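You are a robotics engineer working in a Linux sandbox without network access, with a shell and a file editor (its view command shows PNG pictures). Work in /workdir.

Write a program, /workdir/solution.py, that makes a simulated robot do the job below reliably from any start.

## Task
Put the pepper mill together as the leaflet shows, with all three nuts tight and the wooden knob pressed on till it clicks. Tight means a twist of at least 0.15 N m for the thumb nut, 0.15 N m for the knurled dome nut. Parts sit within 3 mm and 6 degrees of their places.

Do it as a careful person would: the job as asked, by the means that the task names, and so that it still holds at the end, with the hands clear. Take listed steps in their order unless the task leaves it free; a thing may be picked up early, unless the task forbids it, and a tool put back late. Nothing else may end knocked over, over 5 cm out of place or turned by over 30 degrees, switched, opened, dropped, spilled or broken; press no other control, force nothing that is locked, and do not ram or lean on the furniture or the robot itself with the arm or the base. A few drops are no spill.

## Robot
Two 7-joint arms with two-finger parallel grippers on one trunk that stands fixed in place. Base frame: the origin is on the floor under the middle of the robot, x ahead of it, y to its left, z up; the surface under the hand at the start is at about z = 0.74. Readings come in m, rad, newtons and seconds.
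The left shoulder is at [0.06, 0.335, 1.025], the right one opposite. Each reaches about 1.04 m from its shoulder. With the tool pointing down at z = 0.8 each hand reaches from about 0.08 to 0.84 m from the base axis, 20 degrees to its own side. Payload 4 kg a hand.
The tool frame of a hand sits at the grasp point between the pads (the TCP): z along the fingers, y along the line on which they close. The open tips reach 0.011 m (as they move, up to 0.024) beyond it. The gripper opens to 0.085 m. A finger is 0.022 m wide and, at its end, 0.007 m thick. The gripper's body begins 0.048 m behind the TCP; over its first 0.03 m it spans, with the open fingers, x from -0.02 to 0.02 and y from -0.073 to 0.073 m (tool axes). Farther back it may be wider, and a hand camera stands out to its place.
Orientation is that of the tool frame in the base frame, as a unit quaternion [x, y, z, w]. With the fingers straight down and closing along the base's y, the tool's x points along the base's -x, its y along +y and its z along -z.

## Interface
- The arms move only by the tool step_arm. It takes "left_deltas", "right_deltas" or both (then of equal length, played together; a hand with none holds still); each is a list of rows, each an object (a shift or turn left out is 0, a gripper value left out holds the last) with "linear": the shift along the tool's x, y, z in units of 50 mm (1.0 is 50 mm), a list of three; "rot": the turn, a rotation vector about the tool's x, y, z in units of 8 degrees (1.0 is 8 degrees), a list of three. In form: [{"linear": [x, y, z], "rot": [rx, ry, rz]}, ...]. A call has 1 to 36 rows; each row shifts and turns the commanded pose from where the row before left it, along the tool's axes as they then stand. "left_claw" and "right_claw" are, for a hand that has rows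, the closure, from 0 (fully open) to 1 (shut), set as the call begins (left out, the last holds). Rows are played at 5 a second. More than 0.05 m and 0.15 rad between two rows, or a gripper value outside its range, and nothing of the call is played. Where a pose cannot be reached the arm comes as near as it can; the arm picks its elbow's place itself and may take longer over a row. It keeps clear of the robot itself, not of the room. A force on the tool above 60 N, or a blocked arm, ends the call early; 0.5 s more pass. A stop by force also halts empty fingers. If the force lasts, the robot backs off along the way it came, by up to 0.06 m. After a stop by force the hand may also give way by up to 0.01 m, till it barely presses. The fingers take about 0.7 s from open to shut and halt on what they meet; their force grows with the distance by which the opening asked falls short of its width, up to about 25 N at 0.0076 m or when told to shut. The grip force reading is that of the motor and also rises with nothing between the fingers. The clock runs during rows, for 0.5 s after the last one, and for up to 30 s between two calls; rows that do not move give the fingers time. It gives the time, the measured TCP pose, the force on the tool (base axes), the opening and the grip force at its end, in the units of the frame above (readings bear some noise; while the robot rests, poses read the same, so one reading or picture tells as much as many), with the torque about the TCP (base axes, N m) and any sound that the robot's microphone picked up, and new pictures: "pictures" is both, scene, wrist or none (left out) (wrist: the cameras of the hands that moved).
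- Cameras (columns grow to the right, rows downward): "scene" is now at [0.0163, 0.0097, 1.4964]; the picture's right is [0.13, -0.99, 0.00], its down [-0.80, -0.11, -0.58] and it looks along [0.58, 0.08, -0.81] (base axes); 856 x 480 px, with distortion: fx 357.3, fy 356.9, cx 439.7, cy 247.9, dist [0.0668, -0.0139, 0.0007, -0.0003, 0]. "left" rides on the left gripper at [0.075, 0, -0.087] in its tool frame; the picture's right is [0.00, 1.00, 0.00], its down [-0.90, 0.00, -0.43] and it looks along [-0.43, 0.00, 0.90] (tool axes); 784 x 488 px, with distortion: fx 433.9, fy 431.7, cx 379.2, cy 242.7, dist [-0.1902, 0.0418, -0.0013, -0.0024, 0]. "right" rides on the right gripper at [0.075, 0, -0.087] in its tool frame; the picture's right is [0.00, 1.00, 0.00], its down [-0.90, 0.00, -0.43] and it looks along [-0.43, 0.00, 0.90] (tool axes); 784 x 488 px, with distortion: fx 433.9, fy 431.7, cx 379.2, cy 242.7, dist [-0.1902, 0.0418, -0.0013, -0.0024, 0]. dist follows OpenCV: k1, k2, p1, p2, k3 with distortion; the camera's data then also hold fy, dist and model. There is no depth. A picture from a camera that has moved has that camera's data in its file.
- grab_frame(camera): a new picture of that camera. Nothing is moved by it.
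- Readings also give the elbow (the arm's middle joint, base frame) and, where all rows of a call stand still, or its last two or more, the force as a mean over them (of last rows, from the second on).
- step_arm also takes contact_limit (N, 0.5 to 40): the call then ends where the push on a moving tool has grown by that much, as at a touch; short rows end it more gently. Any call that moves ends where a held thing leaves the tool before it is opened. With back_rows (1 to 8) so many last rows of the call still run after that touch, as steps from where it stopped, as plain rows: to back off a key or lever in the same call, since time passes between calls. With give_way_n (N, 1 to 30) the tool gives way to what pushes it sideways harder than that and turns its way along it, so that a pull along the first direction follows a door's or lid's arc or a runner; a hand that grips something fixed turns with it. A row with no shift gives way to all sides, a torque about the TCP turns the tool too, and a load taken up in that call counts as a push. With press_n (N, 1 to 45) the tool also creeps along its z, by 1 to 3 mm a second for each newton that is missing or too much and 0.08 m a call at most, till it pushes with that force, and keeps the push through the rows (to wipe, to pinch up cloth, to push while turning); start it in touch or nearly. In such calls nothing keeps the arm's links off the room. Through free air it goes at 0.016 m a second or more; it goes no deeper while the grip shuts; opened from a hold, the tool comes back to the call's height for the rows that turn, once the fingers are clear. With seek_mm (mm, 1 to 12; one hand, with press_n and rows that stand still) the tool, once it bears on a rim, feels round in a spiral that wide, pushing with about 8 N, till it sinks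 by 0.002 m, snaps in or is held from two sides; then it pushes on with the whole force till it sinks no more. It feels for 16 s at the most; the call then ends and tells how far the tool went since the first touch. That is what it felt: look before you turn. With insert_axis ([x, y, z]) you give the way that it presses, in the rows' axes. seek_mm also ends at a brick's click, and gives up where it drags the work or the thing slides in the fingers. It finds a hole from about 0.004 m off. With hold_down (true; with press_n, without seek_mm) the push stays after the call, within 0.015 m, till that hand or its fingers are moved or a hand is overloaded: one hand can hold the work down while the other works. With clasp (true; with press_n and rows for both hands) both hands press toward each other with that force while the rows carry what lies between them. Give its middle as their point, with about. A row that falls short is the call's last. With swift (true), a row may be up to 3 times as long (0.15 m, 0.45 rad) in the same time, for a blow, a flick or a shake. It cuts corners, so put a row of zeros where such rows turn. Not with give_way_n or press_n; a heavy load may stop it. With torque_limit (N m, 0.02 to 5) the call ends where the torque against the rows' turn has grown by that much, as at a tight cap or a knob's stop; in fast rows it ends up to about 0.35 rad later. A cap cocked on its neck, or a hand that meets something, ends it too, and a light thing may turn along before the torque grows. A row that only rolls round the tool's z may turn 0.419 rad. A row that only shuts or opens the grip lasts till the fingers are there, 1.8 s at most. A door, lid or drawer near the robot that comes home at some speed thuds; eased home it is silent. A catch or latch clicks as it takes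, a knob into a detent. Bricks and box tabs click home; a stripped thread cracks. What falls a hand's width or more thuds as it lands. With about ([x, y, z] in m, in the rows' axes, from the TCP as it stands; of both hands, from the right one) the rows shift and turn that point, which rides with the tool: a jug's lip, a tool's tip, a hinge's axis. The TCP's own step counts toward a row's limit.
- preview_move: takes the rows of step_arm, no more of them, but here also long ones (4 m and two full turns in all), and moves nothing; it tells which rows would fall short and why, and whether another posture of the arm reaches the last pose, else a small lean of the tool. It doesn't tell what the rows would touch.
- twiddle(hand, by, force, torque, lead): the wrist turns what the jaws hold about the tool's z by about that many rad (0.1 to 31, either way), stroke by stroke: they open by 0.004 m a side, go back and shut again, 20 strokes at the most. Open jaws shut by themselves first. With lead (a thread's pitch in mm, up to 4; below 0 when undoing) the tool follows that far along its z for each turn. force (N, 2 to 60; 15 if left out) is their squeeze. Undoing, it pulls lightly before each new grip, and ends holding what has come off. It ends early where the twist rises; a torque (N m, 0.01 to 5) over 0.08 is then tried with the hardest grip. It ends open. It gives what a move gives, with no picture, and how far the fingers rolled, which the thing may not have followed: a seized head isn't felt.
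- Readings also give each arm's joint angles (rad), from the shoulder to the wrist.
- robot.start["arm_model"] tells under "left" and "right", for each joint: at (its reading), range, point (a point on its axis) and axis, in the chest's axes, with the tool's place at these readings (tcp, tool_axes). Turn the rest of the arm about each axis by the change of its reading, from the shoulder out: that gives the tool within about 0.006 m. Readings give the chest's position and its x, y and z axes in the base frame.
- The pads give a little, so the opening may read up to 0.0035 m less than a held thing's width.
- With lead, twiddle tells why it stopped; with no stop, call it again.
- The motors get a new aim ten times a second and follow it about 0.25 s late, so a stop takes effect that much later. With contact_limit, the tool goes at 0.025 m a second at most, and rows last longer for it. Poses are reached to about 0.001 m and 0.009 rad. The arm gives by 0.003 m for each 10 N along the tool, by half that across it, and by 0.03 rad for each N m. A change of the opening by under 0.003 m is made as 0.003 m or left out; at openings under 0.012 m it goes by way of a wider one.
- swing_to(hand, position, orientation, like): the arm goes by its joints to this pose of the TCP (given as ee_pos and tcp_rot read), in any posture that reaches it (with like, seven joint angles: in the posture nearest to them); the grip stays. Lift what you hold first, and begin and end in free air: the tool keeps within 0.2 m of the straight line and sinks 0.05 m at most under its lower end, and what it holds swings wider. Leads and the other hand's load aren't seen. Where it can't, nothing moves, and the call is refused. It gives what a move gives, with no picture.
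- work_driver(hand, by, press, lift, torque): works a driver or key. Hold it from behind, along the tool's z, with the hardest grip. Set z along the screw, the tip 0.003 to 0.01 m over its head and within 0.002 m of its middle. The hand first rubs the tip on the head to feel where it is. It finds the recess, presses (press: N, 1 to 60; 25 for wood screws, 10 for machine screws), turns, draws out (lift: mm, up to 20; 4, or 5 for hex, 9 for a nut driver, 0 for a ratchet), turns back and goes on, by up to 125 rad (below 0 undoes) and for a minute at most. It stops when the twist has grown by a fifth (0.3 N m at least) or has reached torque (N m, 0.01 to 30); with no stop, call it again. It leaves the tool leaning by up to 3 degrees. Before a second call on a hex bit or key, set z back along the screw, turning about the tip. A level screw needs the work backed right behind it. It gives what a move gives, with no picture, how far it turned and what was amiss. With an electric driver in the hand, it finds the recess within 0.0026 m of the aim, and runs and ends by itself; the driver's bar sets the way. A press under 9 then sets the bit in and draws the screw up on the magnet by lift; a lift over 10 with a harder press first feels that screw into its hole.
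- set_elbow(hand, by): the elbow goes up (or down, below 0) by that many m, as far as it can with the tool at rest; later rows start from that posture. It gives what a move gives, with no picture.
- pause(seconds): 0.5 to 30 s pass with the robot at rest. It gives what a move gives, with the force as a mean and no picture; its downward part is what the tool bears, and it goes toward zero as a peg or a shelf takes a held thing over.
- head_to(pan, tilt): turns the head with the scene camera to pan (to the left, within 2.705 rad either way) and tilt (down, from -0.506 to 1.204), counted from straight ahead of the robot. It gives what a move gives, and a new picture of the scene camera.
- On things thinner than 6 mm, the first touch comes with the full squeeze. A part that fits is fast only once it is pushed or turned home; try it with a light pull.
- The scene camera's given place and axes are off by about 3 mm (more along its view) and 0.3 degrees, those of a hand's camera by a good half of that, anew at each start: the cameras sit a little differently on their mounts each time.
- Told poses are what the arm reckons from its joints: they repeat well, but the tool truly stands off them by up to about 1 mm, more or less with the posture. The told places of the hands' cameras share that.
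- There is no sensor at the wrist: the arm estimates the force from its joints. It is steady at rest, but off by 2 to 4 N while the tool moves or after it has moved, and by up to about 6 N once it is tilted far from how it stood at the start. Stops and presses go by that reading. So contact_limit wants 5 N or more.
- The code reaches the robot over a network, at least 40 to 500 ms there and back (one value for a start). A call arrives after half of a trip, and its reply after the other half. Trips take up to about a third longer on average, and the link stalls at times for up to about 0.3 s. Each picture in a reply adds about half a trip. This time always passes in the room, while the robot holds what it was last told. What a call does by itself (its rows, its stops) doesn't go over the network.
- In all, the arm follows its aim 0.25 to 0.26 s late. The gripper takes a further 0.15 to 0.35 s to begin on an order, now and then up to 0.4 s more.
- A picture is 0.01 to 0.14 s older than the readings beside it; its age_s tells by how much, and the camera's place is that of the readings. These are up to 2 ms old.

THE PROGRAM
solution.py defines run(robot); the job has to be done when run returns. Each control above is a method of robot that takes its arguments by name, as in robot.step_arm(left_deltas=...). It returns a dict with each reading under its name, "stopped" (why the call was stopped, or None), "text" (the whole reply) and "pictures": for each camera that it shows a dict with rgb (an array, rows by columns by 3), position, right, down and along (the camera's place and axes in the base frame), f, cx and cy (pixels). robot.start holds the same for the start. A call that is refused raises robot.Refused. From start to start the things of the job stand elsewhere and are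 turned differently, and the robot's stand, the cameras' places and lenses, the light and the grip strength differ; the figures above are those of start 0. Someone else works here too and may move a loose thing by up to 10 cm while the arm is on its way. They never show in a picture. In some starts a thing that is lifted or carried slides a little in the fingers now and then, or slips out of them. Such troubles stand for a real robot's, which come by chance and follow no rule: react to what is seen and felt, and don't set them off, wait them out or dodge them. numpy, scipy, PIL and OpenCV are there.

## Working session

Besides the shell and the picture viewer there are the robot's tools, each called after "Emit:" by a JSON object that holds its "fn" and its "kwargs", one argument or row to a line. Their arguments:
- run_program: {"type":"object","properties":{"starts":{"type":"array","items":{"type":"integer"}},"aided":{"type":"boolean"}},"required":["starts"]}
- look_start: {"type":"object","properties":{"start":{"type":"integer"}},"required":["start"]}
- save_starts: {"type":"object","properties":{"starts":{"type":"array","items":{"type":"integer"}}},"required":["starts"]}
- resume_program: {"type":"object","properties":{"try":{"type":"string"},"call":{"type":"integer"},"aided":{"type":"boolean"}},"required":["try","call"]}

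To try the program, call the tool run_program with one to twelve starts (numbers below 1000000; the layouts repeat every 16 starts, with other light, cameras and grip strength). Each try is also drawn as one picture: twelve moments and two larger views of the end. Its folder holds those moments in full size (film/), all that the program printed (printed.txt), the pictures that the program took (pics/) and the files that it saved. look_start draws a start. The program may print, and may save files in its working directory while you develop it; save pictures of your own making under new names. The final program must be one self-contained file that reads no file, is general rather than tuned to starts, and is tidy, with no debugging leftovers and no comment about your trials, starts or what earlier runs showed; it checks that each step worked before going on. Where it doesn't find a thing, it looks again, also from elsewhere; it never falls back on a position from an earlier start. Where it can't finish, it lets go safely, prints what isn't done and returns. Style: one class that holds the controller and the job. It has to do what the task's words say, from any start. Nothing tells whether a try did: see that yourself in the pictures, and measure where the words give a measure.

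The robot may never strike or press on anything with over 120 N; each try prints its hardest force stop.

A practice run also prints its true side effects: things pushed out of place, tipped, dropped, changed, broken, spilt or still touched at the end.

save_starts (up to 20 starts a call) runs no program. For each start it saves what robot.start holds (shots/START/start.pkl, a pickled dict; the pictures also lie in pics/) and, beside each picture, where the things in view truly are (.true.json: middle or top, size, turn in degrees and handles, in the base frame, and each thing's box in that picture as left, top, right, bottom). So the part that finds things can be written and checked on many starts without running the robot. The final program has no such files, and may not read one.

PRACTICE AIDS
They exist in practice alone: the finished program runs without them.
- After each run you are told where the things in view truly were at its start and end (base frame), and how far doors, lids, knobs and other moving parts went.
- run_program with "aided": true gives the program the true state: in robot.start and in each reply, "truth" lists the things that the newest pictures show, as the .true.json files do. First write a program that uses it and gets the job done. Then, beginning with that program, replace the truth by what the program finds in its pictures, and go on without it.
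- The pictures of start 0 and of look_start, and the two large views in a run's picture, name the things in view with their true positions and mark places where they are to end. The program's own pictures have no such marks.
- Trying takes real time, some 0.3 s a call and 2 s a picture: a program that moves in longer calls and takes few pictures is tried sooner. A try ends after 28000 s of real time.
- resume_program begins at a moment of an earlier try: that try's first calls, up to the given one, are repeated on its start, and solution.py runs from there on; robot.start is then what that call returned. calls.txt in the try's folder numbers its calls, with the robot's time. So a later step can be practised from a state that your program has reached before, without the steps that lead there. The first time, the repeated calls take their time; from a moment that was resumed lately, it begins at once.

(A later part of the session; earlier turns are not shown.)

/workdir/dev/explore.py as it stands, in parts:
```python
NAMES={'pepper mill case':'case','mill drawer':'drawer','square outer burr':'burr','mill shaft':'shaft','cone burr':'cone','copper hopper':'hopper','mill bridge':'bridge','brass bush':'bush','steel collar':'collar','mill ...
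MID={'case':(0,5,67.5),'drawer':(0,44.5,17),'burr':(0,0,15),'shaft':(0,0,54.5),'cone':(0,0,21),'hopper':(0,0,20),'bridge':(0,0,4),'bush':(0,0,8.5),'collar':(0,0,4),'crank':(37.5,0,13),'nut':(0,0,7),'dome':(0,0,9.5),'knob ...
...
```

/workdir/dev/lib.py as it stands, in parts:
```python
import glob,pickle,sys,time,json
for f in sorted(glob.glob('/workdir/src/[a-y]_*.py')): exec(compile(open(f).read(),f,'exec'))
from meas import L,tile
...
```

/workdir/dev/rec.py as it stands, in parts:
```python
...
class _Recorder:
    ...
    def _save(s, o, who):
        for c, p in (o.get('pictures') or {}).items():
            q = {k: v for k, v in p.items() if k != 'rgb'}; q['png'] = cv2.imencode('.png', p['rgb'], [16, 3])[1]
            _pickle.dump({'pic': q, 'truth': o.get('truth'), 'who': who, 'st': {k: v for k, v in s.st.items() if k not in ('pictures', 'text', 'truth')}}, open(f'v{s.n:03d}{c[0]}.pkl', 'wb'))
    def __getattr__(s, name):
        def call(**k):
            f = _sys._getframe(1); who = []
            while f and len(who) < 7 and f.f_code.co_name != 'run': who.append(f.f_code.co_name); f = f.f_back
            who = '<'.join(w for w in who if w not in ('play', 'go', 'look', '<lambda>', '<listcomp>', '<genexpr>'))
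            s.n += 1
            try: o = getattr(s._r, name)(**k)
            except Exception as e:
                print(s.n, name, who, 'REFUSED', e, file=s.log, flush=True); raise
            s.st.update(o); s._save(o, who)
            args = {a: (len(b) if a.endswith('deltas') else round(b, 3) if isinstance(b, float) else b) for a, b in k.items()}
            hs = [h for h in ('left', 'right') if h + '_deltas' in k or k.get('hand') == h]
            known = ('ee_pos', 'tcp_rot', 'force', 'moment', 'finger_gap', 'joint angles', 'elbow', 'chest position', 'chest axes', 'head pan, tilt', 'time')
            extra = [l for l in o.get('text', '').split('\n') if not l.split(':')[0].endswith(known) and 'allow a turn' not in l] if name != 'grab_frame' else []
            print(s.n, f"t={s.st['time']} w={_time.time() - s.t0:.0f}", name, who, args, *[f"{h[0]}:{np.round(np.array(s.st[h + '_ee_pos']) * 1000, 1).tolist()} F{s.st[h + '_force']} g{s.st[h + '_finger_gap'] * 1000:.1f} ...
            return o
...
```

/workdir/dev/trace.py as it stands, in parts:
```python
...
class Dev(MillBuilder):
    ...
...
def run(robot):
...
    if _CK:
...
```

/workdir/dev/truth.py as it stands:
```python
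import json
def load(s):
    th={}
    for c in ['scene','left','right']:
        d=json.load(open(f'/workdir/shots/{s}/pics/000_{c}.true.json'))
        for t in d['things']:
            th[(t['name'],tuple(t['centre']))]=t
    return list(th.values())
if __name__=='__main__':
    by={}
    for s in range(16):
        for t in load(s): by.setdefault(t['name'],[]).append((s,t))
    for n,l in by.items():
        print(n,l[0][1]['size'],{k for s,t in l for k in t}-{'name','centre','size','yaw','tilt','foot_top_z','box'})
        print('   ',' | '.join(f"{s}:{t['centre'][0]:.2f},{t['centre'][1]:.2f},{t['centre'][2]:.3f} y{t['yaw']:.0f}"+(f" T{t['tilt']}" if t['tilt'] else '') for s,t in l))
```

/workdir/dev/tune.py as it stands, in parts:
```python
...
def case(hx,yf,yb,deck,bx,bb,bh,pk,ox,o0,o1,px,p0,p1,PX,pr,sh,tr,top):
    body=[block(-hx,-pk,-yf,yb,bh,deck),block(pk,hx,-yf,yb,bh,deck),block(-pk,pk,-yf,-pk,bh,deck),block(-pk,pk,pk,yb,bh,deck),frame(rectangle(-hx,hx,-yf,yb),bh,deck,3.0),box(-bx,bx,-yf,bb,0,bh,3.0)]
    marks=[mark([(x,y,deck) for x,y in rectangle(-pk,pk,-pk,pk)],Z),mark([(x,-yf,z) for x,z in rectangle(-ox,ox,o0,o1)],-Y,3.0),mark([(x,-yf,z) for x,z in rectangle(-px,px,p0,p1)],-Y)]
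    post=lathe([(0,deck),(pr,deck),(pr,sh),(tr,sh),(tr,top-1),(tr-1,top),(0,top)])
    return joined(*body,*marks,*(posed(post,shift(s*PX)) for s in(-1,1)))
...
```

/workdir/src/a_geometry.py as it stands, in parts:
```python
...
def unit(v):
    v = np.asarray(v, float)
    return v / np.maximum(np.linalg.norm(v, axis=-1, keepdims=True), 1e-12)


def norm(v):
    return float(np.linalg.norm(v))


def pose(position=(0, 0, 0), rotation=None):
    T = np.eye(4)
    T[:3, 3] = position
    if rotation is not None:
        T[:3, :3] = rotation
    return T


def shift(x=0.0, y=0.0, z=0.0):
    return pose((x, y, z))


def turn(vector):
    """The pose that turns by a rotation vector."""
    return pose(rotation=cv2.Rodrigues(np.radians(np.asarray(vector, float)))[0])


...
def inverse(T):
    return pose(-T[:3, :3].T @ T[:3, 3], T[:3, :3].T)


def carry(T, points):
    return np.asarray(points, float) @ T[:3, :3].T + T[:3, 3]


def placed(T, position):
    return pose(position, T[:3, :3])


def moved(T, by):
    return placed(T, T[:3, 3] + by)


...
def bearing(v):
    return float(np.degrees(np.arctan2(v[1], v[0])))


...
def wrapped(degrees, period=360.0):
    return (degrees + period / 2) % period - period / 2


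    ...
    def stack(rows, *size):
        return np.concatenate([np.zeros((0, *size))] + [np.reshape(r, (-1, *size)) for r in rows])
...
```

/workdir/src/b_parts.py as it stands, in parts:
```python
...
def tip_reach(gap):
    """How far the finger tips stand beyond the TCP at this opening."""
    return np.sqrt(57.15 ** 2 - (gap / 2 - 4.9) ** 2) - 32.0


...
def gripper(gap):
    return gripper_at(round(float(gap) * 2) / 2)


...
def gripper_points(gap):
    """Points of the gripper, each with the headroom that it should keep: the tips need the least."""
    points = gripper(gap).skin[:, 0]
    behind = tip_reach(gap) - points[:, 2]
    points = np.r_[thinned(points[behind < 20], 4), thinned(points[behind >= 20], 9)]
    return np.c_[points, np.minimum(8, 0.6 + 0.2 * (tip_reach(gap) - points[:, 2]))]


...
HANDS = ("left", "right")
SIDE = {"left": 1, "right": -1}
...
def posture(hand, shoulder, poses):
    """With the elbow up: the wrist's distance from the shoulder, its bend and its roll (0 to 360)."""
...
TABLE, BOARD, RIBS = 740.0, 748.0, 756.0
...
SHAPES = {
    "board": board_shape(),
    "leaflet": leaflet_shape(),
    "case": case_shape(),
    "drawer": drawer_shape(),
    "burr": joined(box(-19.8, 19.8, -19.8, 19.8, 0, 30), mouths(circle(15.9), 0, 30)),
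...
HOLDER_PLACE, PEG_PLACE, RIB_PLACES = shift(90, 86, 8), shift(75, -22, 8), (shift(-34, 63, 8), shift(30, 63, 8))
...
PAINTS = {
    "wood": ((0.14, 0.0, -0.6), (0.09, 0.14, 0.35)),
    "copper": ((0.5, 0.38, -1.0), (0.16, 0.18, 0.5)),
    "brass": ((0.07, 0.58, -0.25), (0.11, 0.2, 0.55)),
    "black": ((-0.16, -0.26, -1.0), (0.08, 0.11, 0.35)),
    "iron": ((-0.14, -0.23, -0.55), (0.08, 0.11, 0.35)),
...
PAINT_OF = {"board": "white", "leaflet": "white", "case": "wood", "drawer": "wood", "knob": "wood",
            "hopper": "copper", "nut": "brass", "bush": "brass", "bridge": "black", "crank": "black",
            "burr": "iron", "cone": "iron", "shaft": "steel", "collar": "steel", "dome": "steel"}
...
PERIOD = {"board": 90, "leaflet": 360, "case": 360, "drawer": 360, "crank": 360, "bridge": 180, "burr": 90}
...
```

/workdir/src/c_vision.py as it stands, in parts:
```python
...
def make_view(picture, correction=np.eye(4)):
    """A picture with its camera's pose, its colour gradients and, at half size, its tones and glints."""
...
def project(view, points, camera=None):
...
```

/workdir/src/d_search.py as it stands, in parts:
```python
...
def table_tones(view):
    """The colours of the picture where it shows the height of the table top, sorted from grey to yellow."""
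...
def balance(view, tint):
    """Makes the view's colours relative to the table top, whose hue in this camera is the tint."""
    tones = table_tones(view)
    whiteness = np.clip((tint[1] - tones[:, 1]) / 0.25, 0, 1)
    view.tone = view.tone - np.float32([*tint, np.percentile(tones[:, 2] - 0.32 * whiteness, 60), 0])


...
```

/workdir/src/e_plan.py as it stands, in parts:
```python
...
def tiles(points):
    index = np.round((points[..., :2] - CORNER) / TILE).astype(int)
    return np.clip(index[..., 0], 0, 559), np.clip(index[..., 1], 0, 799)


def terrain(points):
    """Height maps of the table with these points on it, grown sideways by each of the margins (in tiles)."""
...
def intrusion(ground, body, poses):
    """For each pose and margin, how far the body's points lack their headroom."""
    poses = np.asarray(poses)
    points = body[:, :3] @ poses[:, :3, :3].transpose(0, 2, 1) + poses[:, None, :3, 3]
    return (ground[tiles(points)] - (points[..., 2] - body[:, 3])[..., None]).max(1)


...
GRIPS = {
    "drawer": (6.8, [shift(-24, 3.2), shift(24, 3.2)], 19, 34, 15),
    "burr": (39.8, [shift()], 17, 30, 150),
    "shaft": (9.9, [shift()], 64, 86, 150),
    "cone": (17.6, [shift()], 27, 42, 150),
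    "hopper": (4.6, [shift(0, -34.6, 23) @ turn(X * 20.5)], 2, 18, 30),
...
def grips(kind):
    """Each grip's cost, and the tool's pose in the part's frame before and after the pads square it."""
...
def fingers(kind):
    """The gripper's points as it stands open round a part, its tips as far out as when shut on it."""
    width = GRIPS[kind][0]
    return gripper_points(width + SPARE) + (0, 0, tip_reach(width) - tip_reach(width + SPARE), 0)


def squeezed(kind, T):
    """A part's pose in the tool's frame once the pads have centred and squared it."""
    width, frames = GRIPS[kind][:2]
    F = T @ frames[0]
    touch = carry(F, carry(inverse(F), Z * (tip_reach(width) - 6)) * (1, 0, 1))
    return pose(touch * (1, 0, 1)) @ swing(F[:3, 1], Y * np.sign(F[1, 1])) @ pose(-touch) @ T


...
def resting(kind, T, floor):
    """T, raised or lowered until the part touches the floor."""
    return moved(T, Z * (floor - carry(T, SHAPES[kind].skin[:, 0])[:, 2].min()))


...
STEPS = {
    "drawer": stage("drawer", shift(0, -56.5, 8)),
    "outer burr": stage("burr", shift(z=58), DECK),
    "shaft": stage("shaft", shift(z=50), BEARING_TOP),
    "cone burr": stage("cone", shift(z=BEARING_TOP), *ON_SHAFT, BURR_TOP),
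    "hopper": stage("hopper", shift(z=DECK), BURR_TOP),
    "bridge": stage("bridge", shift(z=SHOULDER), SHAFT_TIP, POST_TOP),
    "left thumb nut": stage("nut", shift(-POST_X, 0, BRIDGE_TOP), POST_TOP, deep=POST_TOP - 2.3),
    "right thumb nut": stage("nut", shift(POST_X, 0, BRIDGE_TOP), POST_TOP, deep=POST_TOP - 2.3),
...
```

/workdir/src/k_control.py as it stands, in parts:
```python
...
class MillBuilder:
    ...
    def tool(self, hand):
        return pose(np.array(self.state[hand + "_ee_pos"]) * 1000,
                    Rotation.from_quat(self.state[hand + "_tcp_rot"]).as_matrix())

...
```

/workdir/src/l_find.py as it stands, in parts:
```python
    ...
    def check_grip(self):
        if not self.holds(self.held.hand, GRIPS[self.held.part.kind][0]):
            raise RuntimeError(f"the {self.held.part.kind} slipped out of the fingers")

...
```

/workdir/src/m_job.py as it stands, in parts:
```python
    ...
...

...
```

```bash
            raise RuntimeError(f"the {name} is not where it should be")
        self.case = poses[0]
        self.fitted.update({other: inverse(self.case) @ T for other, T in zip(names, poses[1:])})
        if held:
            held.T = inverse(tool) @ poses[-1]
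            return self.carried()
        return self.fitted[name]

    def carried(self):
        """The held part's pose in the case's frame."""
        return inverse(self.case) @ self.tool(self.held.hand) @ self.held.T @ inverse(self.held.spin)

    def carrying(self, T):
        """The tool's pose that has the held part at the pose T in the case's frame."""
        return self.case @ T @ self.held.spin @ inverse(self.held.T)

    def track(self, name, z, ledge=None):
        """The part's pose in the case's frame at the height z on its way over a ledge."""
        seat = STEPS[name].seat
        if name == "knob":
            crank = self.fitted["crank"]
            return crank @ shift(CRANK_ARM, 0, z - STEPS["crank"].seat[2, 3])
        if ledge not in ON_SHAFT:
            return placed(seat, (*seat[:2, 3], z))
        shaft = self.fitted["shaft"]
        yaw = wrapped(bearing(shaft[:3, 0]), 90) if name == "crank" else 0
        return shift(*carry(shaft, Z * (ledge - shaft[2, 3]))[:2], z) @ turn(Z * yaw)

    def entry(self, name):
        """The pose in the case's frame from which the part is brought to its seat."""
        if name == "drawer":
            return DRAWER_OUT
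        top = PIN_TOP if "crank" in self.fitted else SHAFT_TIP if "shaft" in self.fitted else POST_TOP
        return placed(STEPS[name].seat, (*STEPS[name].seat[:2, 3], top + 14))

    def sits(self, name, T):
        """Whether the pose in the case's frame is on the part's track, and far enough along it."""
        step = STEPS[name]
        if name == "drawer":
            return abs(T[0, 3]) < 5 and T[1, 3] > DRAWER_HALF_IN[1, 3] - 12 and abs(T[2, 3] - step.seat[2, 3]) < 7
        aside = norm(T[:2, 3] - self.track(name, T[2, 3])[:2, 3])
        return aside < 4.5 and step.seat[2, 3] - 6 < T[2, 3] < step.deep and angle(T[:3, 2], Z) < 14

    def fetch(self, name):
        """Takes the step's part in a grip that suits its seat, by way of the table where there is none."""
        kind, seat = STEPS[name].kind, DRAWER_HALF_IN if name == "drawer" else STEPS[name].seat
        for _ in range(3):
            part, views = self.find(kind)
            if self.sits(name, inverse(self.case) @ part.T):
                self.forget(part)
                self.fitted[name] = inverse(self.case) @ part.T
                return
            goal = self.case @ seat
            choice = self.plan(part, spun(kind, goal), (self.case @ self.entry(name) - goal)[:3, 3])
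            if choice:
                self.take(part, views, choice)
                self.held.spin = inverse(goal) @ choice.goal
                return
            self.relay(part, views)
        raise RuntimeError(f"no grip on the {name} suits its seat")

    def clear_lane(self):
        """Moves aside the parts that lie in the drawer's way."""
        def in_the_way(part):
            return in_lane(self.case, carry(part.T, SHAPES[part.kind].skin[:, 0]), 12).any()

        for part in [part for part in self.loose if part.kind != "drawer" and in_the_way(part)]:
            views = self.inspect(part)
            if views and in_the_way(part):
                self.relay(part, views)

    def slide_in(self):
        """Slides the held drawer half way into the case."""
        hand = self.held.hand
        self.steer(hand, self.carrying(moved(DRAWER_OUT, 5 * Z)))
        for y in (-150, DRAWER_HALF_IN[1, 3]):
            self.gauge(hand, "drawer")
            here = placed(DRAWER_OUT, (0, self.carried()[1, 3], DRAWER_OUT[2, 3]))
            for forward in (1, 3):
                self.steer(hand, self.carrying(moved(here, forward * Y)))
            self.steer(hand, self.carrying(placed(here, (0, y, here[2, 3]))), limit=7)
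            if self.gauge(hand, "drawer")[1, 3] < y - 6:
                raise RuntimeError("the drawer did not go in")

    def pass_ledge(self, name, ledge):
        """Lowers the held part past a ledge; where it catches, it is lifted and tried a little aside."""
        hand, step = self.held.hand, STEPS[name]
        probes = PROBES[:8] + TWISTS if (name, ledge) == ("crank", SQUARE_TOP) else PROBES
        for tries, (x, y, yaw) in enumerate(probes):
            def lower(z, pace, aside=shift(x, y) @ turn(Z * yaw)):
                return self.steer(hand, self.carrying(self.track(name, z, ledge) @ aside), pace)

            if tries or ledge not in (SQUARE_TOP, SQUARE_FOOT):
                lower(ledge + 6.5, 5)
                if tries < 2 or tries % 3 == 0:
                    self.gauge(hand, name)
                lower(ledge + 4.5, 3)
            lower(ledge + 2.2, 3)
            lower(ledge - 5.5, 1.2)
            self.check_grip()
            z = self.carried()[2, 3]
            self.say("ledge", name, ledge, "try", tries, self.carried()[:3, 3], self.track(name, z, ledge)[:2, 3])  #D
            if z < ledge - 2.3:
                if yaw:
                    self.fitted["shaft"] = self.fitted["shaft"] @ turn(Z * yaw)
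                return
            if z > ledge + 6 and tries:
                break
        raise RuntimeError(f"the {step.kind} caught on its way down")

    def lower(self, name):
        """Lowers the held part until it bears on its seat, or on the thread or pin above that."""
        hand, step = self.held.hand, STEPS[name]
        for ledge in step.ledges:
            self.pass_ledge(name, ledge)
        for _ in range(3):
            for z, pace in ((step.seat[2, 3] + 4, 3), (step.seat[2, 3] - 3, 1.2)):
                if self.carried()[2, 3] > z + 1:
                    here = self.carried()
                    self.steer(hand, self.carrying(placed(here, (*here[:2, 3], z))), pace)
            T = self.gauge(hand, name)
            if self.sits(name, T):
                return
        raise RuntimeError(f"the {name} did not come down to its seat")

    def swing_crank(self, hand, yaw):
        """Turns the crank, by what the hand holds of it, from this yaw to the case's right."""
        if abs(yaw) > 0.7:
            arc = np.linspace(0, -yaw, 2 + int(abs(yaw) / 3))[1:]
            self.play({hand: [about(self.case, turn(Z * a)) @ self.aim[hand] for a in arc]}, contact_limit=10)
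            self.fitted.update({name: turn(Z * -yaw) @ T for name, T in self.fitted.items() if name in MOVING})

    def press(self, hand):
        """Presses down, harder each time, until the knob clicks."""
        for force in (12, 20, 28, 36):
            reply = self.go(hand, moved(self.aim[hand], -Z * (8 + force / 2)), pace=0.8, contact_limit=force)
            self.clicked = "click" in str(reply.get("heard", ""))
            self.say("press", force, carry(inverse(self.case), self.tool(hand)[:3, 3]), reply.get("heard"))  #D
            if self.clicked:
                break

    def fit(self, name):
        """Brings the held part to its seat, lets go of it and checks that it stays there."""
        hand, step, part = self.held.hand, STEPS[name], self.held.part
        entry = self.entry(name)
        self.bring(hand, self.carrying(moved(entry, 30 * Z * (name == "drawer"))))
        if name == "drawer":
            target, stations = (0, -68, 28), (DRAWER_OUT, DRAWER_HALF_IN)
        else:
            target = (*step.seat[:2, 3], step.ledges[0] + 4)
            stations = (placed(entry, (*target[:2], target[2] + 4)), entry, step.seat)
        self.watch(OTHER[hand], target, [self.carrying(T) for T in stations])
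        self.gauge(hand, name)
        try:
            if name == "drawer":
                self.slide_in()
            else:
                self.lower(name)
        except RuntimeError:
            self.go(hand, self.carrying(entry), pace=6)
            raise
        if name == "crank":
            self.swing_crank(hand, bearing(self.carried()[:3, 0]))
        if name == "knob":
            self.swing_crank(hand, bearing(self.carried()[:3, 3]))
            self.press(hand)
        self.fitted[name] = self.carried()
        self.release()
        try:
            if not self.sits(name, self.gauge(hand, name)):
                raise RuntimeError(f"the {name} did not stay on its seat")
        except RuntimeError:
            part.T = self.case @ self.fitted.pop(name)
            self.loose.append(part)
            raise

    # ------------------------------------------------------------ pushing home and tightening

    def upright_over(self, point, hands=HANDS, yaws=range(0, 360, 15)):
        """The hand and the turn (in the case's frame) with which an upright tool stands best at a point of the mill."""
        turns = np.array([pointing_down(yaw) for yaw in yaws])
        poses = self.case @ pose(point) @ turns
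        costs = np.array([self.effort(hand, poses) + self.handiness(hand, poses)
                          + abs(poses[0, 1, 3] - self.shoulder[hand][1]) / 1000 for hand in hands])
        row, column = np.unravel_index(costs.argmin(), costs.shape)
        return hands[row], turns[column]

    def push_drawer(self, name):
        """Pushes the drawer home by its knob, with the side of the shut fingers."""
        home = STEPS[name].seat[1, 3]
        hand, R = self.upright_over((0, home - 60, 60), yaws=(90, 270))

        def before(y, rise=0):
            return self.case @ placed(R, (0, y - 30.5, 35 + rise))

        self.bring(hand, before(self.fitted[name][1, 3] - 10, 45), 0)
        self.watch(OTHER[hand], (0, -68, 28), [before(-115), before(home)])
        further = 0
        for _ in range(4):
            y = self.gauge(hand, name)[1, 3]
            if y > home - 2:
                self.go(hand, before(y - 12, 60))
                return
            further += home - y if y > home - 10 else 0
            self.steer(hand, before(y - 10))
            self.steer(hand, before(home - 8), limit=8)
            self.steer(hand, before(home + min(further, 5)), 2, 8)
            self.fitted[name] = placed(STEPS[name].seat, (0, carry(inverse(self.case), self.tool(hand)[:3, 3])[1] + 30.5, 8))
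            self.go(hand, before(self.fitted[name][1, 3] - 14, 5))
        raise RuntimeError("the drawer did not go home")

    def hold_crank(self, hand, name):
        """Takes the crank by its pin and holds it level, so that the shaft cannot turn."""
        def pin(crank):
            return carry(self.case @ crank, (CRANK_ARM, 0, 22.5))

        def grip(R):
            return placed(R, pin(self.fitted["crank"]) - (tip_reach(6) - 6) * R[:3, 2])

        options = np.array(list(product(range(135, 226, 15), (55, 65, 75))))
        poses = np.array([grip(self.case @ pointing_down(*option)) for option in options])
        costs = self.effort(hand, poses) + crowding(self.ground(), gripper_points(26), poses)
        R = poses[(costs + abs(options - (180, 65)) @ (1 / 100, 1 / 50)).argmin()]
        self.travel({hand: grip(R) @ shift(z=-45)}, {hand: 26})
        self.gauge(OTHER[hand], name)
        for back in (15, 0):
            self.steer(hand, grip(R) @ shift(z=-back), limit=8)
        self.set_fingers(hand, 0)
        self.say("pin", self.gap(hand), pin(STEPS["crank"].seat) - pin(self.fitted["crank"]))  #D
        if not self.holds(hand, 6):
            raise RuntimeError("the fingers did not get the crank's pin")
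        self.steer(hand, moved(self.tool(hand), pin(STEPS["crank"].seat) - pin(self.fitted["crank"])), 2)
        self.fitted["crank"] = STEPS["crank"].seat

    def tighten(self, name):
        """Screws a nut down until a second try meets the torque at once, and checks that it is down."""
        step, dome = STEPS[name], name == "dome nut"
        width = GRIPS[step.kind][0]

        def grip(T, rise=0):
            return self.case @ placed(R, T[:3, 3] + Z * (3 + tip_reach(width) + rise))

        hand, R = self.upright_over(step.seat[:3, 3] + 45 * Z, HANDS[:1] if dome else HANDS)
        self.bring(hand, grip(self.fitted[name], 24), width + SPARE)
        if dome:
            self.hold_crank(OTHER[hand], name)
        else:
            beside = [grip(self.fitted[name], 24) @ turn(Z * a) for a in range(0, 360, 30)]
            self.watch(OTHER[hand], step.seat[:3, 3] + 16 * Z, beside + [moved(T, -30 * Z) for T in beside])
        T = self.gauge(hand, name)
        centre = pose(carry(T, 7 * Z) - 7 * Z)
        for rise in (12, 5, 0):
            self.steer(hand, grip(centre, rise), 4, 8)
        for _ in range(8):
            reply = self.note(self.robot.twiddle(hand=hand, by=31, force=15, torque=0.25, lead=1.0))
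            self.aim[hand] = self.tool(hand)
            tight = "torque asked" in (reply["stopped"] or "") and abs(reply.get("fingers rolled", 0)) < 0.5
            if tight or "hold nothing" in reply["text"]:
                break
            low = grip(step.seat)[2, 3] - self.aim[hand][2, 3]
            if low > 0:
                self.go(hand, moved(self.aim[hand], low * Z))
        self.fitted[name] = step.seat
        self.let_go(hand, width, 28)
        T = self.gauge(hand, name)
        if dome:
            self.set_fingers(OTHER[hand], 26)
            self.go(OTHER[hand], self.aim[OTHER[hand]] @ shift(z=-45))
        if not tight or T[2, 3] > step.seat[2, 3] + 2.2:
            raise RuntimeError(f"the {name} is not tight")

    def press_knob(self, name):
        """Presses on the knob's top with the shut fingers, unless it has clicked home already."""
        if self.clicked:
            return
        hand, R = self.upright_over(STEPS[name].seat[:3, 3] + 60 * Z)

        def over(rise):
            return self.case @ placed(R, carry(self.fitted[name], 34 * Z) + Z * (tip_reach(0) + rise))

        self.bring(hand, over(18), 0)
        self.watch(OTHER[hand], STEPS[name].seat[:3, 3] + 20 * Z, [over(18), over(-10)])
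        self.gauge(hand, name)
        for rise in (8, 2):
            self.steer(hand, over(rise))
        self.press(hand)
        self.go(hand, over(25))
        T = inverse(self.fitted["crank"]) @ self.gauge(hand, name)
        if not self.clicked and T[2, 3] > 9:
            raise RuntimeError("the knob did not click")

    # ------------------------------------------------------------ the job

    def assemble(self, name):
        """Does one step of the leaflet, going on from wherever an earlier attempt has left it."""
        if self.case is None:
            self.survey()
        if name not in self.fitted and not self.held:
            if name == "drawer":
                self.clear_lane()
            self.fetch(name)
        if self.held:
            self.fit(name)
        finish = {"drawer": self.push_drawer, "nut": self.tighten, "dome": self.tighten, "knob": self.press_knob}
        if STEPS[name].kind in finish:
            finish[STEPS[name].kind](name)
        if name not in MOVING:
            self.fitted[name] = STEPS[name].seat

    def clear_hands(self, keep):
        """Takes both hands away from the work; a held part is put back unless it is to be kept."""
        self.note(self.robot.pause(seconds=1))
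        held = self.held
        if held and not self.holds(held.hand, GRIPS[held.part.kind][0]):
            held.part.T = resting(held.part.kind, self.tool(held.hand) @ held.T, TABLE)
            self.loose.append(held.part)
            self.held = None
        for hand in self.free_hands():
            if not self.is_at(hand, PARKED[hand]):
                if self.gap(hand) > 2 and self.state[hand + "_gripper_force"] > 5:
                    self.set_fingers(hand, self.gap(hand) + SPARE)
                self.steer(hand, moved(self.aim[hand], 40 * way_out(self.aim[hand])), limit=15)
        self.park(*HANDS)
        if self.held and not keep:
            self.set_down(held.part.T)
            self.park(*HANDS)

    def persist(self, name):
        """Tries a step until it works or the attempts are used up; returns what went wrong last, or None."""
        trouble = None
        for attempt in range(ATTEMPTS):
            try:
                if attempt:
                    if self.held:
                        self.held.setbacks += 1
                    self.clear_hands(keep=self.held and self.held.setbacks < 3)
                    if self.case is not None:
                        self.find_case()
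                self.assemble(name)
                return None
            except (RuntimeError, self.robot.Refused) as error:
                trouble = error
                self.trace_trouble(name, error)  #D
        return trouble

    def build(self):
        for index, name in enumerate(STEPS):
            if name in self.finished: continue  #D
            self.checkpoint(name)  #D
            trouble = self.persist(name)
            if trouble:
                print(f"Not done: {', '.join(list(STEPS)[index:])} ({trouble}).")
                break
            self.finished.append(name)  #D
        try:
            self.clear_hands(keep=False)
        except (RuntimeError, self.robot.Refused) as error:
            print(f"The hands could not be taken clear ({error}).")


EOF
cat > src/z_run.py <<'EOF'
def run(robot):
    MillBuilder(robot).build()
EOF
cat > dev/trace.py <<'EOF'
np.set_printoptions(precision=1,suppress=True,linewidth=200)
class Dev(MillBuilder):
    finished=None
    def say(s,*a): print('   #',*[f'{x:.2f}' if isinstance(x,float) else x for x in a],file=s.robot.log,flush=True)
    def where(s,kind,T): return f"{carry(T,SHAPES[kind].middle)} T{angle(T[:3,2],Z):.0f} y{bearing(T[:3,0]):.0f}"
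    def told(s,T):
        l,y=lean_and_yaw(T); return f"{T[:3,3]} lean {norm(l):.0f} yaw {y:.0f}"
    def checkpoint(s,tag):
        _pickle.dump({k:v for k,v in vars(s).items() if k not in('robot','state')},open(f'ck_{s.robot.n:03d}.pkl','wb')); s.say('CHECKPOINT',tag,s.robot.n,f'cpu {_time.process_time():.0f}')
    def trace_trouble(s,name,e):
        s.say('TROUBLE',name,e); print(s.robot.n,'TROUBLE',name,str(e)[:150]); s.checkpoint('trouble')
    def trace_gauge(s,name,views,things,poses,supports,names):
        C=poses[0]; d=inverse(things[0][1])@C; out=[f'case {supports[0]:.2f} d{d[:3,3]} {bearing(d[:3,0]):.1f}']
        for n,th,T,u in zip(names+['HELD'],things[1:],poses[1:],supports[1:]):
            l=inverse(C)@T; out.append(f'| {n} {u:.2f} {l[:3,3]} lean{turn_vector(swing(Z,l[:3,2]))[:2]} y{bearing(l[:3,0]):.1f}'+(f' d{carry(inverse(th[1]@th[2]),carry(T,th[2][:3,3]))}' if n=='HELD' else ''))
        s.say('gauge',name,*out)
        _pickle.dump({'name':name,'names':names,'fitted':list(s.fitted),'held':s.held.part.kind if s.held else None,'ns':[v.n for v in views],'cams':[v.T for v in views],'mount':s.mount,'before':[t[1:] for t in things],'poses':poses,'screens':[(k,T) for k,T in s.fixtures if k in('leaflet','holder')]},open(f'g{s.robot.n:03d}.pkl','wb'))
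def run(robot):
    r=robot if hasattr(robot,'fake') else _Recorder(robot)
    if _CK:
        d=Dev.__new__(Dev); vars(d).update(_CK['vars']); d.robot=r; d.state=dict(robot.start); r.n=_CK['n']
    else: d=Dev(r); d.finished=[]
    d.build(); print('wall',round(_time.time()-r.t0),'cpu',round(_time.process_time()),'calls',r.n,'done',len(d.finished))
EOF
cat > dev/build.sh <<'EOF'
#!/bin/bash
# usage: build.sh [checkpoint.pkl] -> dev solution with recorder;  build.sh final -> clean solution
cd /workdir
if [ "$1" = final ]; then cat src/[a-z]_*.py | grep -v '#D$' > solution.py
else
cat src/[a-y]_*.py dev/rec.py > solution.py
if [ -n "$1" ]; then n=$(basename $1 .pkl | cut -d_ -f2); echo "_CK={'n':int('$n'),'vars':_pickle.loads(__import__('base64').b64decode('$(base64 -w0 $1)'))}" >> solution.py; else echo "_CK=None" >> solution.py; fi
cat dev/trace.py >> solution.py
fi
python3 -c "import ast;ast.parse(open('solution.py').read())"; wc -l solution.py; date
EOF
dev/build.sh; python3 -m pyflakes solution.py 2>&1 | head
```

```text
2083 solution.py
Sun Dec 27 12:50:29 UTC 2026
python3.13: No module named pyflakes
```

```bash
cd /workdir && cat > dev/fake.py <<'EOF'
"""offline stand-in for the robot: ray-cast pictures, kinematic contacts. Only for catching program errors."""
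import sys, os, glob, pickle, time, traceback
import truth as TR
for f in sorted(glob.glob('/workdir/src/[a-y]_*.py')): pass
src=''.join(open(f).read() for f in sorted(glob.glob('/workdir/src/[a-y]_*.py')))+open('/workdir/dev/rec.py').read()+'_CK=None\n'+open('/workdir/dev/trace.py').read()
open('/tmp/fake_src.py','w').write(src); exec(compile(src,'/tmp/fake_src.py','exec'))
NAMES={'pepper mill case':'case','mill drawer':'drawer','square outer burr':'burr','mill shaft':'shaft','cone burr':'cone','copper hopper':'hopper','mill bridge':'bridge','brass bush':'bush','steel collar':'collar','mill crank':'crank','thumb nut':'nut','knurled dome nut':'dome','wooden crank knob':'knob'}
def layout(n):
    ts=TR.load(n); out=[]; g=lambda nm:[t for t in ts if t['name']==nm]
    sh=g('mill shaft')[0]; S=shift(*np.array(sh['centre'][:2])*1000,BOARD)@turn(Z*sh['yaw']); B=S@inverse(HOLDER_PLACE)
    rb=g('ribbed white board')[0]; R=shift(*np.array(rb['centre'][:2])*1000,TABLE)@turn(Z*rb['yaw'])
    fx=[('board',B),('board',R),('holder',S),('peg',B@PEG_PLACE),*[('rib',R@p) for p in RIB_PLACES]]
    for t in ts:
        k=NAMES.get(t['name'])
        if not k: continue
        c=np.array(t['centre'])*1000; ax=Y
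        if t['tilt']:
            b=min((B,R),key=lambda T:norm(T[:2,3]-c[:2])); l=carry(inverse(b),c); o=b[:3,:3]@((X*np.sign(l[0])) if abs(l[0])>abs(l[1]) else Y*np.sign(l[1])); ax=np.cross(Z,o)
        T=pose(c)@turn(ax*t['tilt'])@turn(Z*t['yaw'])@pose(-SHAPES[k].middle)
        if not t['tilt']: T=placed(T,(*T[:2,3],round(t['foot_top_z'][0]*1000)))
        out.append(SimpleNamespace(kind=k,T=T))
    C=[t for t in out if t.kind=='case'][0].T
    far=max(carry(t.T,SHAPES[t.kind].skin[:,0])[:,0].max() for t in out if abs(t.T[1,3]-50)<215)
    fx.append(('leaflet',shift(max(far+25,C[0,3]+170),20,TABLE)@turn(-Z*90)))
    return fx,out
def cast(s,o,d):
    best=np.full(len(d),np.inf)
    with np.errstate(all='ignore'):
        for cx,cy,r0,z0,r1,z1 in s.bands:
            sl=(r1-r0)/(z1-z0); px,py,pz=o[0]-cx,o[1]-cy,o[2]; r=r0+sl*(pz-z0); dr=sl*d[:,2]
            a=d[:,0]**2+d[:,1]**2-dr*dr; b=px*d[:,0]+py*d[:,1]-r*dr; c=px*px+py*py-r*r; root=np.sqrt(b*b-a*c)
            for t in((-b-root)/a,(-b+root)/a):
                z=pz+t*d[:,2]; ok=(t>5)&((z-z0)*(z-z1)<=0)&(t<best); best[ok]=t[ok]
        for h in s.hulls:
            rate=d@h[:,:3].T+1e-12; t=(h[:,3]-h[:,:3]@o)/rate
            en=np.where(rate<0,t,0).max(1); le=np.where(rate>0,t,1e9).min(1); ok=(en<le)&(en>5)&(en<best); best[ok]=en[ok]
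    return best
class Fake:
    fake=True
    class Refused(Exception): pass
    def __init__(s,n,events=()):
        s.start=pickle.load(open(f'/workdir/shots/{n}/start.pkl','rb')); s.fx,s.things=layout(n); s.n=0; s.t=0; s.t0=time.time(); s.log=sys.stdout; s.events=dict(events)
        s.C=[t for t in s.things if t.kind=='case'][0]
        s.T={h:pose(np.array(s.start[h+'_ee_pos'])*1000,Rotation.from_quat(s.start[h+'_tcp_rot']).as_matrix()) for h in HANDS}
        s.g={h:85. for h in HANDS}; s.held={}; s.roll={h:36. for h in HANDS}; s.rng=np.random.default_rng(n)
        s.sh={h:np.array([60,335*SIDE[h],1025.]) for h in HANDS}; s.pic=s.start['pictures']['left']; p=s.pic
        px=np.stack(np.meshgrid(np.arange(784.),np.arange(488.)),-1).reshape(-1,1,2)
        fl=cv2.undistortPointsIter((px-(p['cx'],p['cy']))/(p['f'],p['fy']),np.eye(3),np.array(p['dist']),None,None,(3,30,1e-7))[:,0]
        s.rays=np.c_[fl,np.ones(len(fl))].reshape(488,784,3)
        s.cam=inverse(s.T['left'])@make_view(p).told
    def reply(s,stopped=None,**k):
        s.n+=1; o={'stopped':stopped,'text':'','time':s.t,'pictures':{},**k}
        for h in HANDS:
            o.update({h+'_ee_pos':s.T[h][:3,3]/1000,h+'_tcp_rot':Rotation.from_matrix(s.T[h][:3,:3]).as_quat(),h+'_finger_gap':s.g[h]/1000,h+'_gripper_force':30. if h in s.held else 0,h+'_force':[0,0,0],h+'_joint angles':[0]*6+[np.radians(180-s.roll[h])]})
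        return o
    def pause(s,seconds): s.t+=seconds; return s.reply()
    def grab_frame(s,camera):
        E=s.T[camera]@s.cam; o=E[:3,3]; d=s.rays@E[:3,:3].T; p=s.pic
        v=SimpleNamespace(T=E,focal=np.array([p['f'],p['fy']]),centre=np.array([p['cx'],p['cy']]),dist=np.array(p['dist']))
        depth=np.where(d[...,2]<-.02,(TABLE-o[2])/np.minimum(d[...,2],-.02),3000.); col=np.zeros((488,784,3)); col[:]=(0,0,0)
        items=[(SHAPES[k],T,PAINTS[PAINT_OF.get(k,'white')][0]) for k,T in s.fx+[(t.kind,t.T) for t in s.things]]+[(gripper(s.g[h]),s.T[h],(-.16,-.26,-1.8)) for h in HANDS]
        for sh,T,c in items:
            P=carry(T,sh.skin[::5,0]); P=P[(P-o)@E[:3,2]>15]
            if not len(P): continue
            q=project(v,P); lo=np.clip(q.min(0)-14,0,(784,488)).astype(int); hi=np.clip(q.max(0)+14,0,(784,488)).astype(int)
            if (hi<=lo).any(): continue
            w=np.s_[lo[1]:hi[1],lo[0]:hi[0]]; t=cast(sh,carry(inverse(T),o),d[w].reshape(-1,3)@T[:3,:3]).reshape(depth[w].shape)
            m=t<depth[w]; depth[w][m]=t[m]; col[w][m]=c
        P=d*depth[...,None]; nrm=unit(np.cross(np.gradient(P,axis=0),np.gradient(P,axis=1)))
        shade=0.55+0.45*np.abs(nrm@unit([-.3,.25,1]))
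        G=np.log(150*shade)+col[...,2]; rgb=np.exp(np.dstack([G+.16+col[...,0],G,G-.25-col[...,1]]))
        rgb=np.clip(cv2.GaussianBlur(rgb,(0,0),.6)+s.rng.normal(0,1.5,rgb.shape),0,255).astype(np.uint8); cv2.imwrite(f'f{s.n+1:03d}.jpg',rgb[...,::-1])
        s.t+=.2; return s.reply(pictures={camera:{**p,'rgb':rgb,'position':o/1000,'right':E[:3,0],'down':E[:3,1],'along':E[:3,2]}})
    def claw(s,h,want):
        if h in s.held:
            if want>s.g[h]+1: del s.held[h]; s.g[h]=want
            return
        if want<s.g[h]:
            pad=carry(s.T[h],Z*(tip_reach(want)-5))
            for t in s.things:
                if t.kind=='case': continue
                l=carry(inverse(s.T[h])@t.T,SHAPES[t.kind].skin[:,0]); w=GRIPS[t.kind][0]
                if t.kind=='crank' and norm(pad-carry(t.T,(78,0,20)))<12 and want<6: s.g[h]=6; s.held[h]=(SimpleNamespace(kind='pin',T=None),np.eye(4)); return
                m=(abs(l[:,0])<11)&(l[:,2]<tip_reach(w)-1)&(l[:,2]>-10)&(abs(l[:,1])<s.g[h]/2)
                if m.sum()>8 and want<w and np.ptp(l[m,1])>w-6:
                    A=inverse(s.T[h])@t.T
                    if t.kind not in PERIOD and t.kind!='hopper': A=A@turn(Z*(bearing(A[1,:2])-90))
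                    elif t.kind=='hopper': A=A@turn(Z*(bearing(carry(inverse(t.T),pad))+90))
                    elif t.kind=='burr' and abs(A[1,1])<.7: A=A@turn(Z*90)
                    B=squeezed(t.kind,A)@inverse(A)@inverse(s.T[h])@t.T
                    s.held[h]=(t,B); t.T=s.T[h]@B; s.g[h]=w; print('      grip',t.kind); return
        s.g[h]=want
    def stop_z(s,t):
        l=inverse(s.C.T)@t.T
        if norm(l[:2,3])>100 or t.kind=='drawer': return carry(t.T,SHAPES[t.kind].skin[:,0])[:,2].min()-(TABLE if t.kind!='shaft' else BOARD)
        st=min([v for v in STEPS.values() if v.kind==t.kind],key=lambda v:norm(v.seat[:2,3]-l[:2,3]))
        off=norm(st.seat[:2,3]-l[:2,3]); z={'nut':130,'dome':154.4,'knob':152 if not s.events.get('clicked') else 147.6}.get(t.kind,st.seat[2,3])
        if off>2.2 or s.events.get('stick')==t.kind: z=st.ledges[0]
        return l[2,3]-z
    def step_arm(s,**k):
        hs=[h for h in HANDS if h+'_deltas' in k]; n=len(k[hs[0]+'_deltas']); assert 1<=n<=36 and all(len(k[h+'_deltas'])==n for h in hs); extra={}
        for h in hs:
            for r in k[h+'_deltas']: assert norm(r['linear'])<=1 and norm(r['rot'])*8<=8.59,r
            if h+'_claw' in k: s.claw(h,85*(1-k[h+'_claw']))
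        ground=terrain(np.concatenate([carry(T,SHAPES[kk].skin[:,0]) for kk,T in s.fx+[(t.kind,t.T) for t in s.things if not any(t is x[0] for x in s.held.values())]]))
        warn=set(); stopped=None; s.t+=.5
        for i in range(n):
            s.t+=max(.2,max(norm(k[h+'_deltas'][i]['linear'])*2 for h in hs)*('contact_limit' in k))
            for h in hs:
                r=k[h+'_deltas'][i]; old=s.T[h]; s.T[h]=T=old@pose(np.array(r['linear'])*50)@turn(np.array(r['rot'])*8)
                st,b,ro=posture(h,s.sh[h],T); s.roll[h]+=wrapped(ro-s.roll[h])
                if st>733 or b>117 or abs(s.roll[h]-180)>175: warn.add(f'{h} reach '+('stretch' if st>733 else 'bend' if b>117 else 'roll'))
                if norm(T[:3,3]-old[:3,3])>16 and intrusion(ground,gripper_points(round(s.g[h]))*(1,1,1,0),[T])[0,0]>0: warn.add(f'{h} COLLIDES')
                if h in s.held and s.held[h][0].kind!='pin':
                    t,B=s.held[h]; t.T=T@B; d=s.stop_z(t)
                    if t.kind=='knob' and k.get('contact_limit',0)>=20 and d<0 and not s.events.get('clicked'): s.events['clicked']=True; extra['heard']='click'; d=s.stop_z(t)
                    if d<0 and T[2,3]<old[2,3]: s.T[h]=moved(T,-Z*d); t.T=s.T[h]@B; stopped='force'; warn|={'UNGUARDED'} if 'contact_limit' not in k else set()
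                    if s.events.get('drop')==t.kind and T[2,3]>850 and norm(T[:2,3]-old[:2,3])>10:
                        del s.events['drop'],s.held[h]; s.g[h]=0; stopped='left the tool'; t.T=resting(t.kind,shift(400,T[1,3]+30,0)@turn(Z*40)@turn(Y*s.events['tilt']),TABLE)
                elif s.g[h]<1:
                    D=[t for t in s.things if t.kind=='drawer'][0]; l=carry(inverse(D.T),T[:3,3])
                    if abs(l[0])<15 and l[2]<45 and -30.5<l[1]<-15: D.T=D.T@shift(y=l[1]+30.5)
                if s.events.get('move') and h not in s.held:
                    t=[t for t in s.things if t.kind==s.events['move']][0]
                    if norm(T[:3,3]-t.T[:3,3])<(90 if t.kind!='case' else 300): t.T=moved(t.T,s.events['by']); del s.events['move']; print('      MOVED')
            if len(hs)==2 or i==n-1:
                a,b=(carry(s.T[h],gripper_points(round(s.g[h]))[::6,:3]) for h in HANDS)
                if cKDTree(a).query(b)[0].min()<18: warn.add('HANDS NEAR')
            if stopped: break
        if warn: print('   !!',s.n+1,*warn,'<'.join(f.name for f in traceback.extract_stack()[-2:-8:-1]))
        return s.reply(stopped,**extra)
    def twiddle(s,hand,**k):
        s.t+=60; t=min([t for t in s.things if t.kind in('nut','dome')],key=lambda t:norm(t.T[:3,3]-s.T[hand][:3,3])); l=inverse(s.C.T)@t.T
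        print('      twiddle off',carry(inverse(t.T),s.T[hand][:3,3])); d=min(2.5,l[2,3]-(122.8 if t.kind=='nut' else 147.6)); t.T=moved(t.T,-Z*d); s.T[hand]=moved(s.T[hand],-Z*d); s.g[hand]=36
        return s.reply('the twist at the wrist rose to the torque asked for' if d<2.5 else None,**{'fingers rolled':d*6.3})
_like=likeness
def likeness(tones,kind): return _like(tones,'collar' if kind=='dome' else kind)
def _cal(s,hand,views):
    tones=np.concatenate([table_tones(v) for v in views]); s.tint[hand]=np.median(tones[tones[:,1]>np.percentile(tones[:,1],45)],0)[:2]
    for v in views: balance(v,s.tint[hand])
Dev.calibrate=_cal
def oracle(r):
    def survey(s):
        s.surveys+=1; s.case=r.C.T.copy(); s.fixtures=r.fx; s.tint={h:np.array([.155,.24]) for h in HANDS}
        s.loose=[SimpleNamespace(kind=t.kind,T=t.T.copy()) for t in r.things if t.kind!='case' and not any(norm(t.T[:3,3]-(s.case@T)[:3,3])<10 for T in s.fitted.values()) and not any(t is x[0] for x in r.held.values())]
    Dev.survey=survey
def blind(r):
    oracle(r); near=lambda k,T:min([t for t in r.things if t.kind==k],key=lambda t:norm(t.T[:3,3]-T[:3,3]))
    Dev.look=lambda s,h,screens=():SimpleNamespace()
    Dev.match=lambda s,v,p:near(p.kind,p.T).T.copy(); Dev.recheck=lambda *a:None; Dev.sight=lambda *a:None; Dev.find_case=lambda s:None
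    def gauge(s,hand,name):
        if s.held: s.check_grip(); return s.carried()
        t=near(STEPS[name].kind,s.case@s.fitted[name]); s.fitted[name]=placed(s.fitted[name],(inverse(s.case)@t.T)[:3,3]); return s.fitted[name]
    Dev.gauge=gauge
if __name__=='__main__':
    for n in sys.argv[2].split(','):
        os.makedirs(f'/tmp/fake{n}',exist_ok=True); os.chdir(f'/tmp/fake{n}'); r=Fake(int(n),eval(sys.argv[3]) if len(sys.argv)>3 else {}); print('=== layout',n)
        {'blind':blind,'oracle':oracle,'full':lambda r:0}[sys.argv[1]](r); run(r); print('sim time',round(r.t))
        print(' | '.join(f"{t.kind} {(inverse(r.C.T)@t.T)[:3,3]}" for t in r.things))
EOF
export OMP_NUM_THREADS=1 OPENBLAS_NUM_THREADS=1; time dev/py fake.py blind 0 2>&1 | grep -v "ledge\|CHECKP\|grip" | cut -c1-220
```

```text
=== layout 0
   # plan drawer None 20.00
   # plan drawer None 20.00
   # plan drawer None 20.00
   # plan drawer None 20.00
   # plan drawer None 20.00
   # plan drawer None 20.00
   # plan drawer None 20.00
   # plan drawer None 20.00
   # plan drawer None 20.00
   # plan drawer None 20.00
   # plan drawer None 20.00
   # plan drawer None 20.00
   # plan drawer None 20.00
   # plan drawer None 20.00
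   # plan drawer None 20.00
   # plan drawer None 20.00
   # plan drawer None 20.00
   # plan drawer None 20.00
wall 36 cpu 37 calls 254 done 0
sim time 467
case [0. 0. 0.] | drawer [-364.8  -97.2    0. ] | burr [-201.4  -41.4    8. ] | shaft [-171.4  122.     8. ] | cone [-343.1  200.7    8. ] | hopper [-270.7  141.     8. ] | bridge [306.4  94.2  16. ] | bush [109.5 -27.6 
real	0m37.343s
user	0m36.231s
sys	0m0.879s
```

```bash
cd /workdir && cat > dev/t2.py <<'EOF'
from fake import *
ground=terrain(carry(shift(580,0,740),SHAPES['case'].skin[:,0]))
for y in (-103,-106,-110,-115):
  for c,G,G0 in grips('drawer')[:40:8]:
    T=shift(580,0,740)@shift(0,y,10)@G0
    b=fingers('drawer'); p=carry(T,b[:,:3]); d=ground[tiles(p)][:,0]-(p[:,2]-b[:,3]); k=d.argmax()
    print(y,round(c,2),G0[:3,3],intrusion(ground,b,[T])[0],b[k])
EOF
dev/py t2.py
```

```text
-103 0.02 [-24.    3.2  41.6] [14.1 14.1 14.1 20.7 48.7] [-14.   43.5 -16.9   8. ]
-103 0.15 [-24.    3.2  43.1] [12.6 12.6 12.6 19.2 47.2] [-14.   43.5 -16.9   8. ]
-103 0.27 [-30.5   3.2  40.8] [19.1 19.1 19.1 25.8 51.5] [ 14.   43.5 -16.9   8. ]
-103 0.28 [-30.5   3.2  39.3] [20.6 20.6 20.6 27.3 53. ] [ 14.   43.5 -16.9   8. ]
-103 0.4 [-17.5   3.2  42.3] [17.6 17.6 17.6 24.3 50. ] [-14.   43.5 -16.9   8. ]
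-106 0.02 [-24.    3.2  41.6] [14.1 14.1 14.1 20.7 48.7] [-14.   43.5 -16.9   8. ]
-106 0.15 [-24.    3.2  43.1] [12.6 12.6 12.6 19.2 47.2] [-14.   43.5 -16.9   8. ]
-106 0.27 [-30.5   3.2  40.8] [19.1 19.1 19.1 25.8 51.5] [ 14.   43.5 -16.9   8. ]
-106 0.28 [-30.5   3.2  39.3] [20.6 20.6 20.6 27.3 53. ] [ 14.   43.5 -16.9   8. ]
-106 0.4 [-17.5   3.2  42.3] [17.6 17.6 17.6 24.3 50. ] [-14.   43.5 -16.9   8. ]
-110 0.02 [-24.    3.2  41.6] [ 3.3 14.1 14.1 14.1 44.3] [-13.5  46.5 -27.6   8. ]
-110 0.15 [-24.    3.2  43.1] [ 1.8 12.6 12.6 12.6 42.8] [-13.5  46.5 -27.6   8. ]
-110 0.27 [-30.5   3.2  40.8] [ 8.6 19.1 19.1 19.1 47.3] [ 13.5  46.5 -27.6   8. ]
-110 0.28 [-30.5   3.2  39.3] [10.1 20.6 20.6 20.6 48.8] [ 13.5  46.5 -27.6   8. ]
-110 0.4 [-17.5   3.2  42.3] [ 7.1 17.6 17.6 17.6 45.8] [-13.5  46.5 -27.6   8. ]
-115 0.02 [-24.    3.2  41.6] [-5.3 -5.3 14.1 14.1 20.7] [-13.5  51.2 -36.2   8. ]
-115 0.15 [-24.    3.2  43.1] [-6.8 -6.8 12.6 12.6 19.2] [-13.5  51.2 -36.2   8. ]
-115 0.27 [-30.5   3.2  40.8] [ 0.3  0.3 19.1 19.1 25.8] [ 13.5  51.2 -36.2   8. ]
-115 0.28 [-30.5   3.2  39.3] [ 1.8  1.8 20.6 20.6 27.3] [ 13.5  51.2 -36.2   8. ]
-115 0.4 [-17.5   3.2  42.3] [-1.2 -1.2 17.6 17.6 24.3] [-13.5  51.2 -36.2   8. ]
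```

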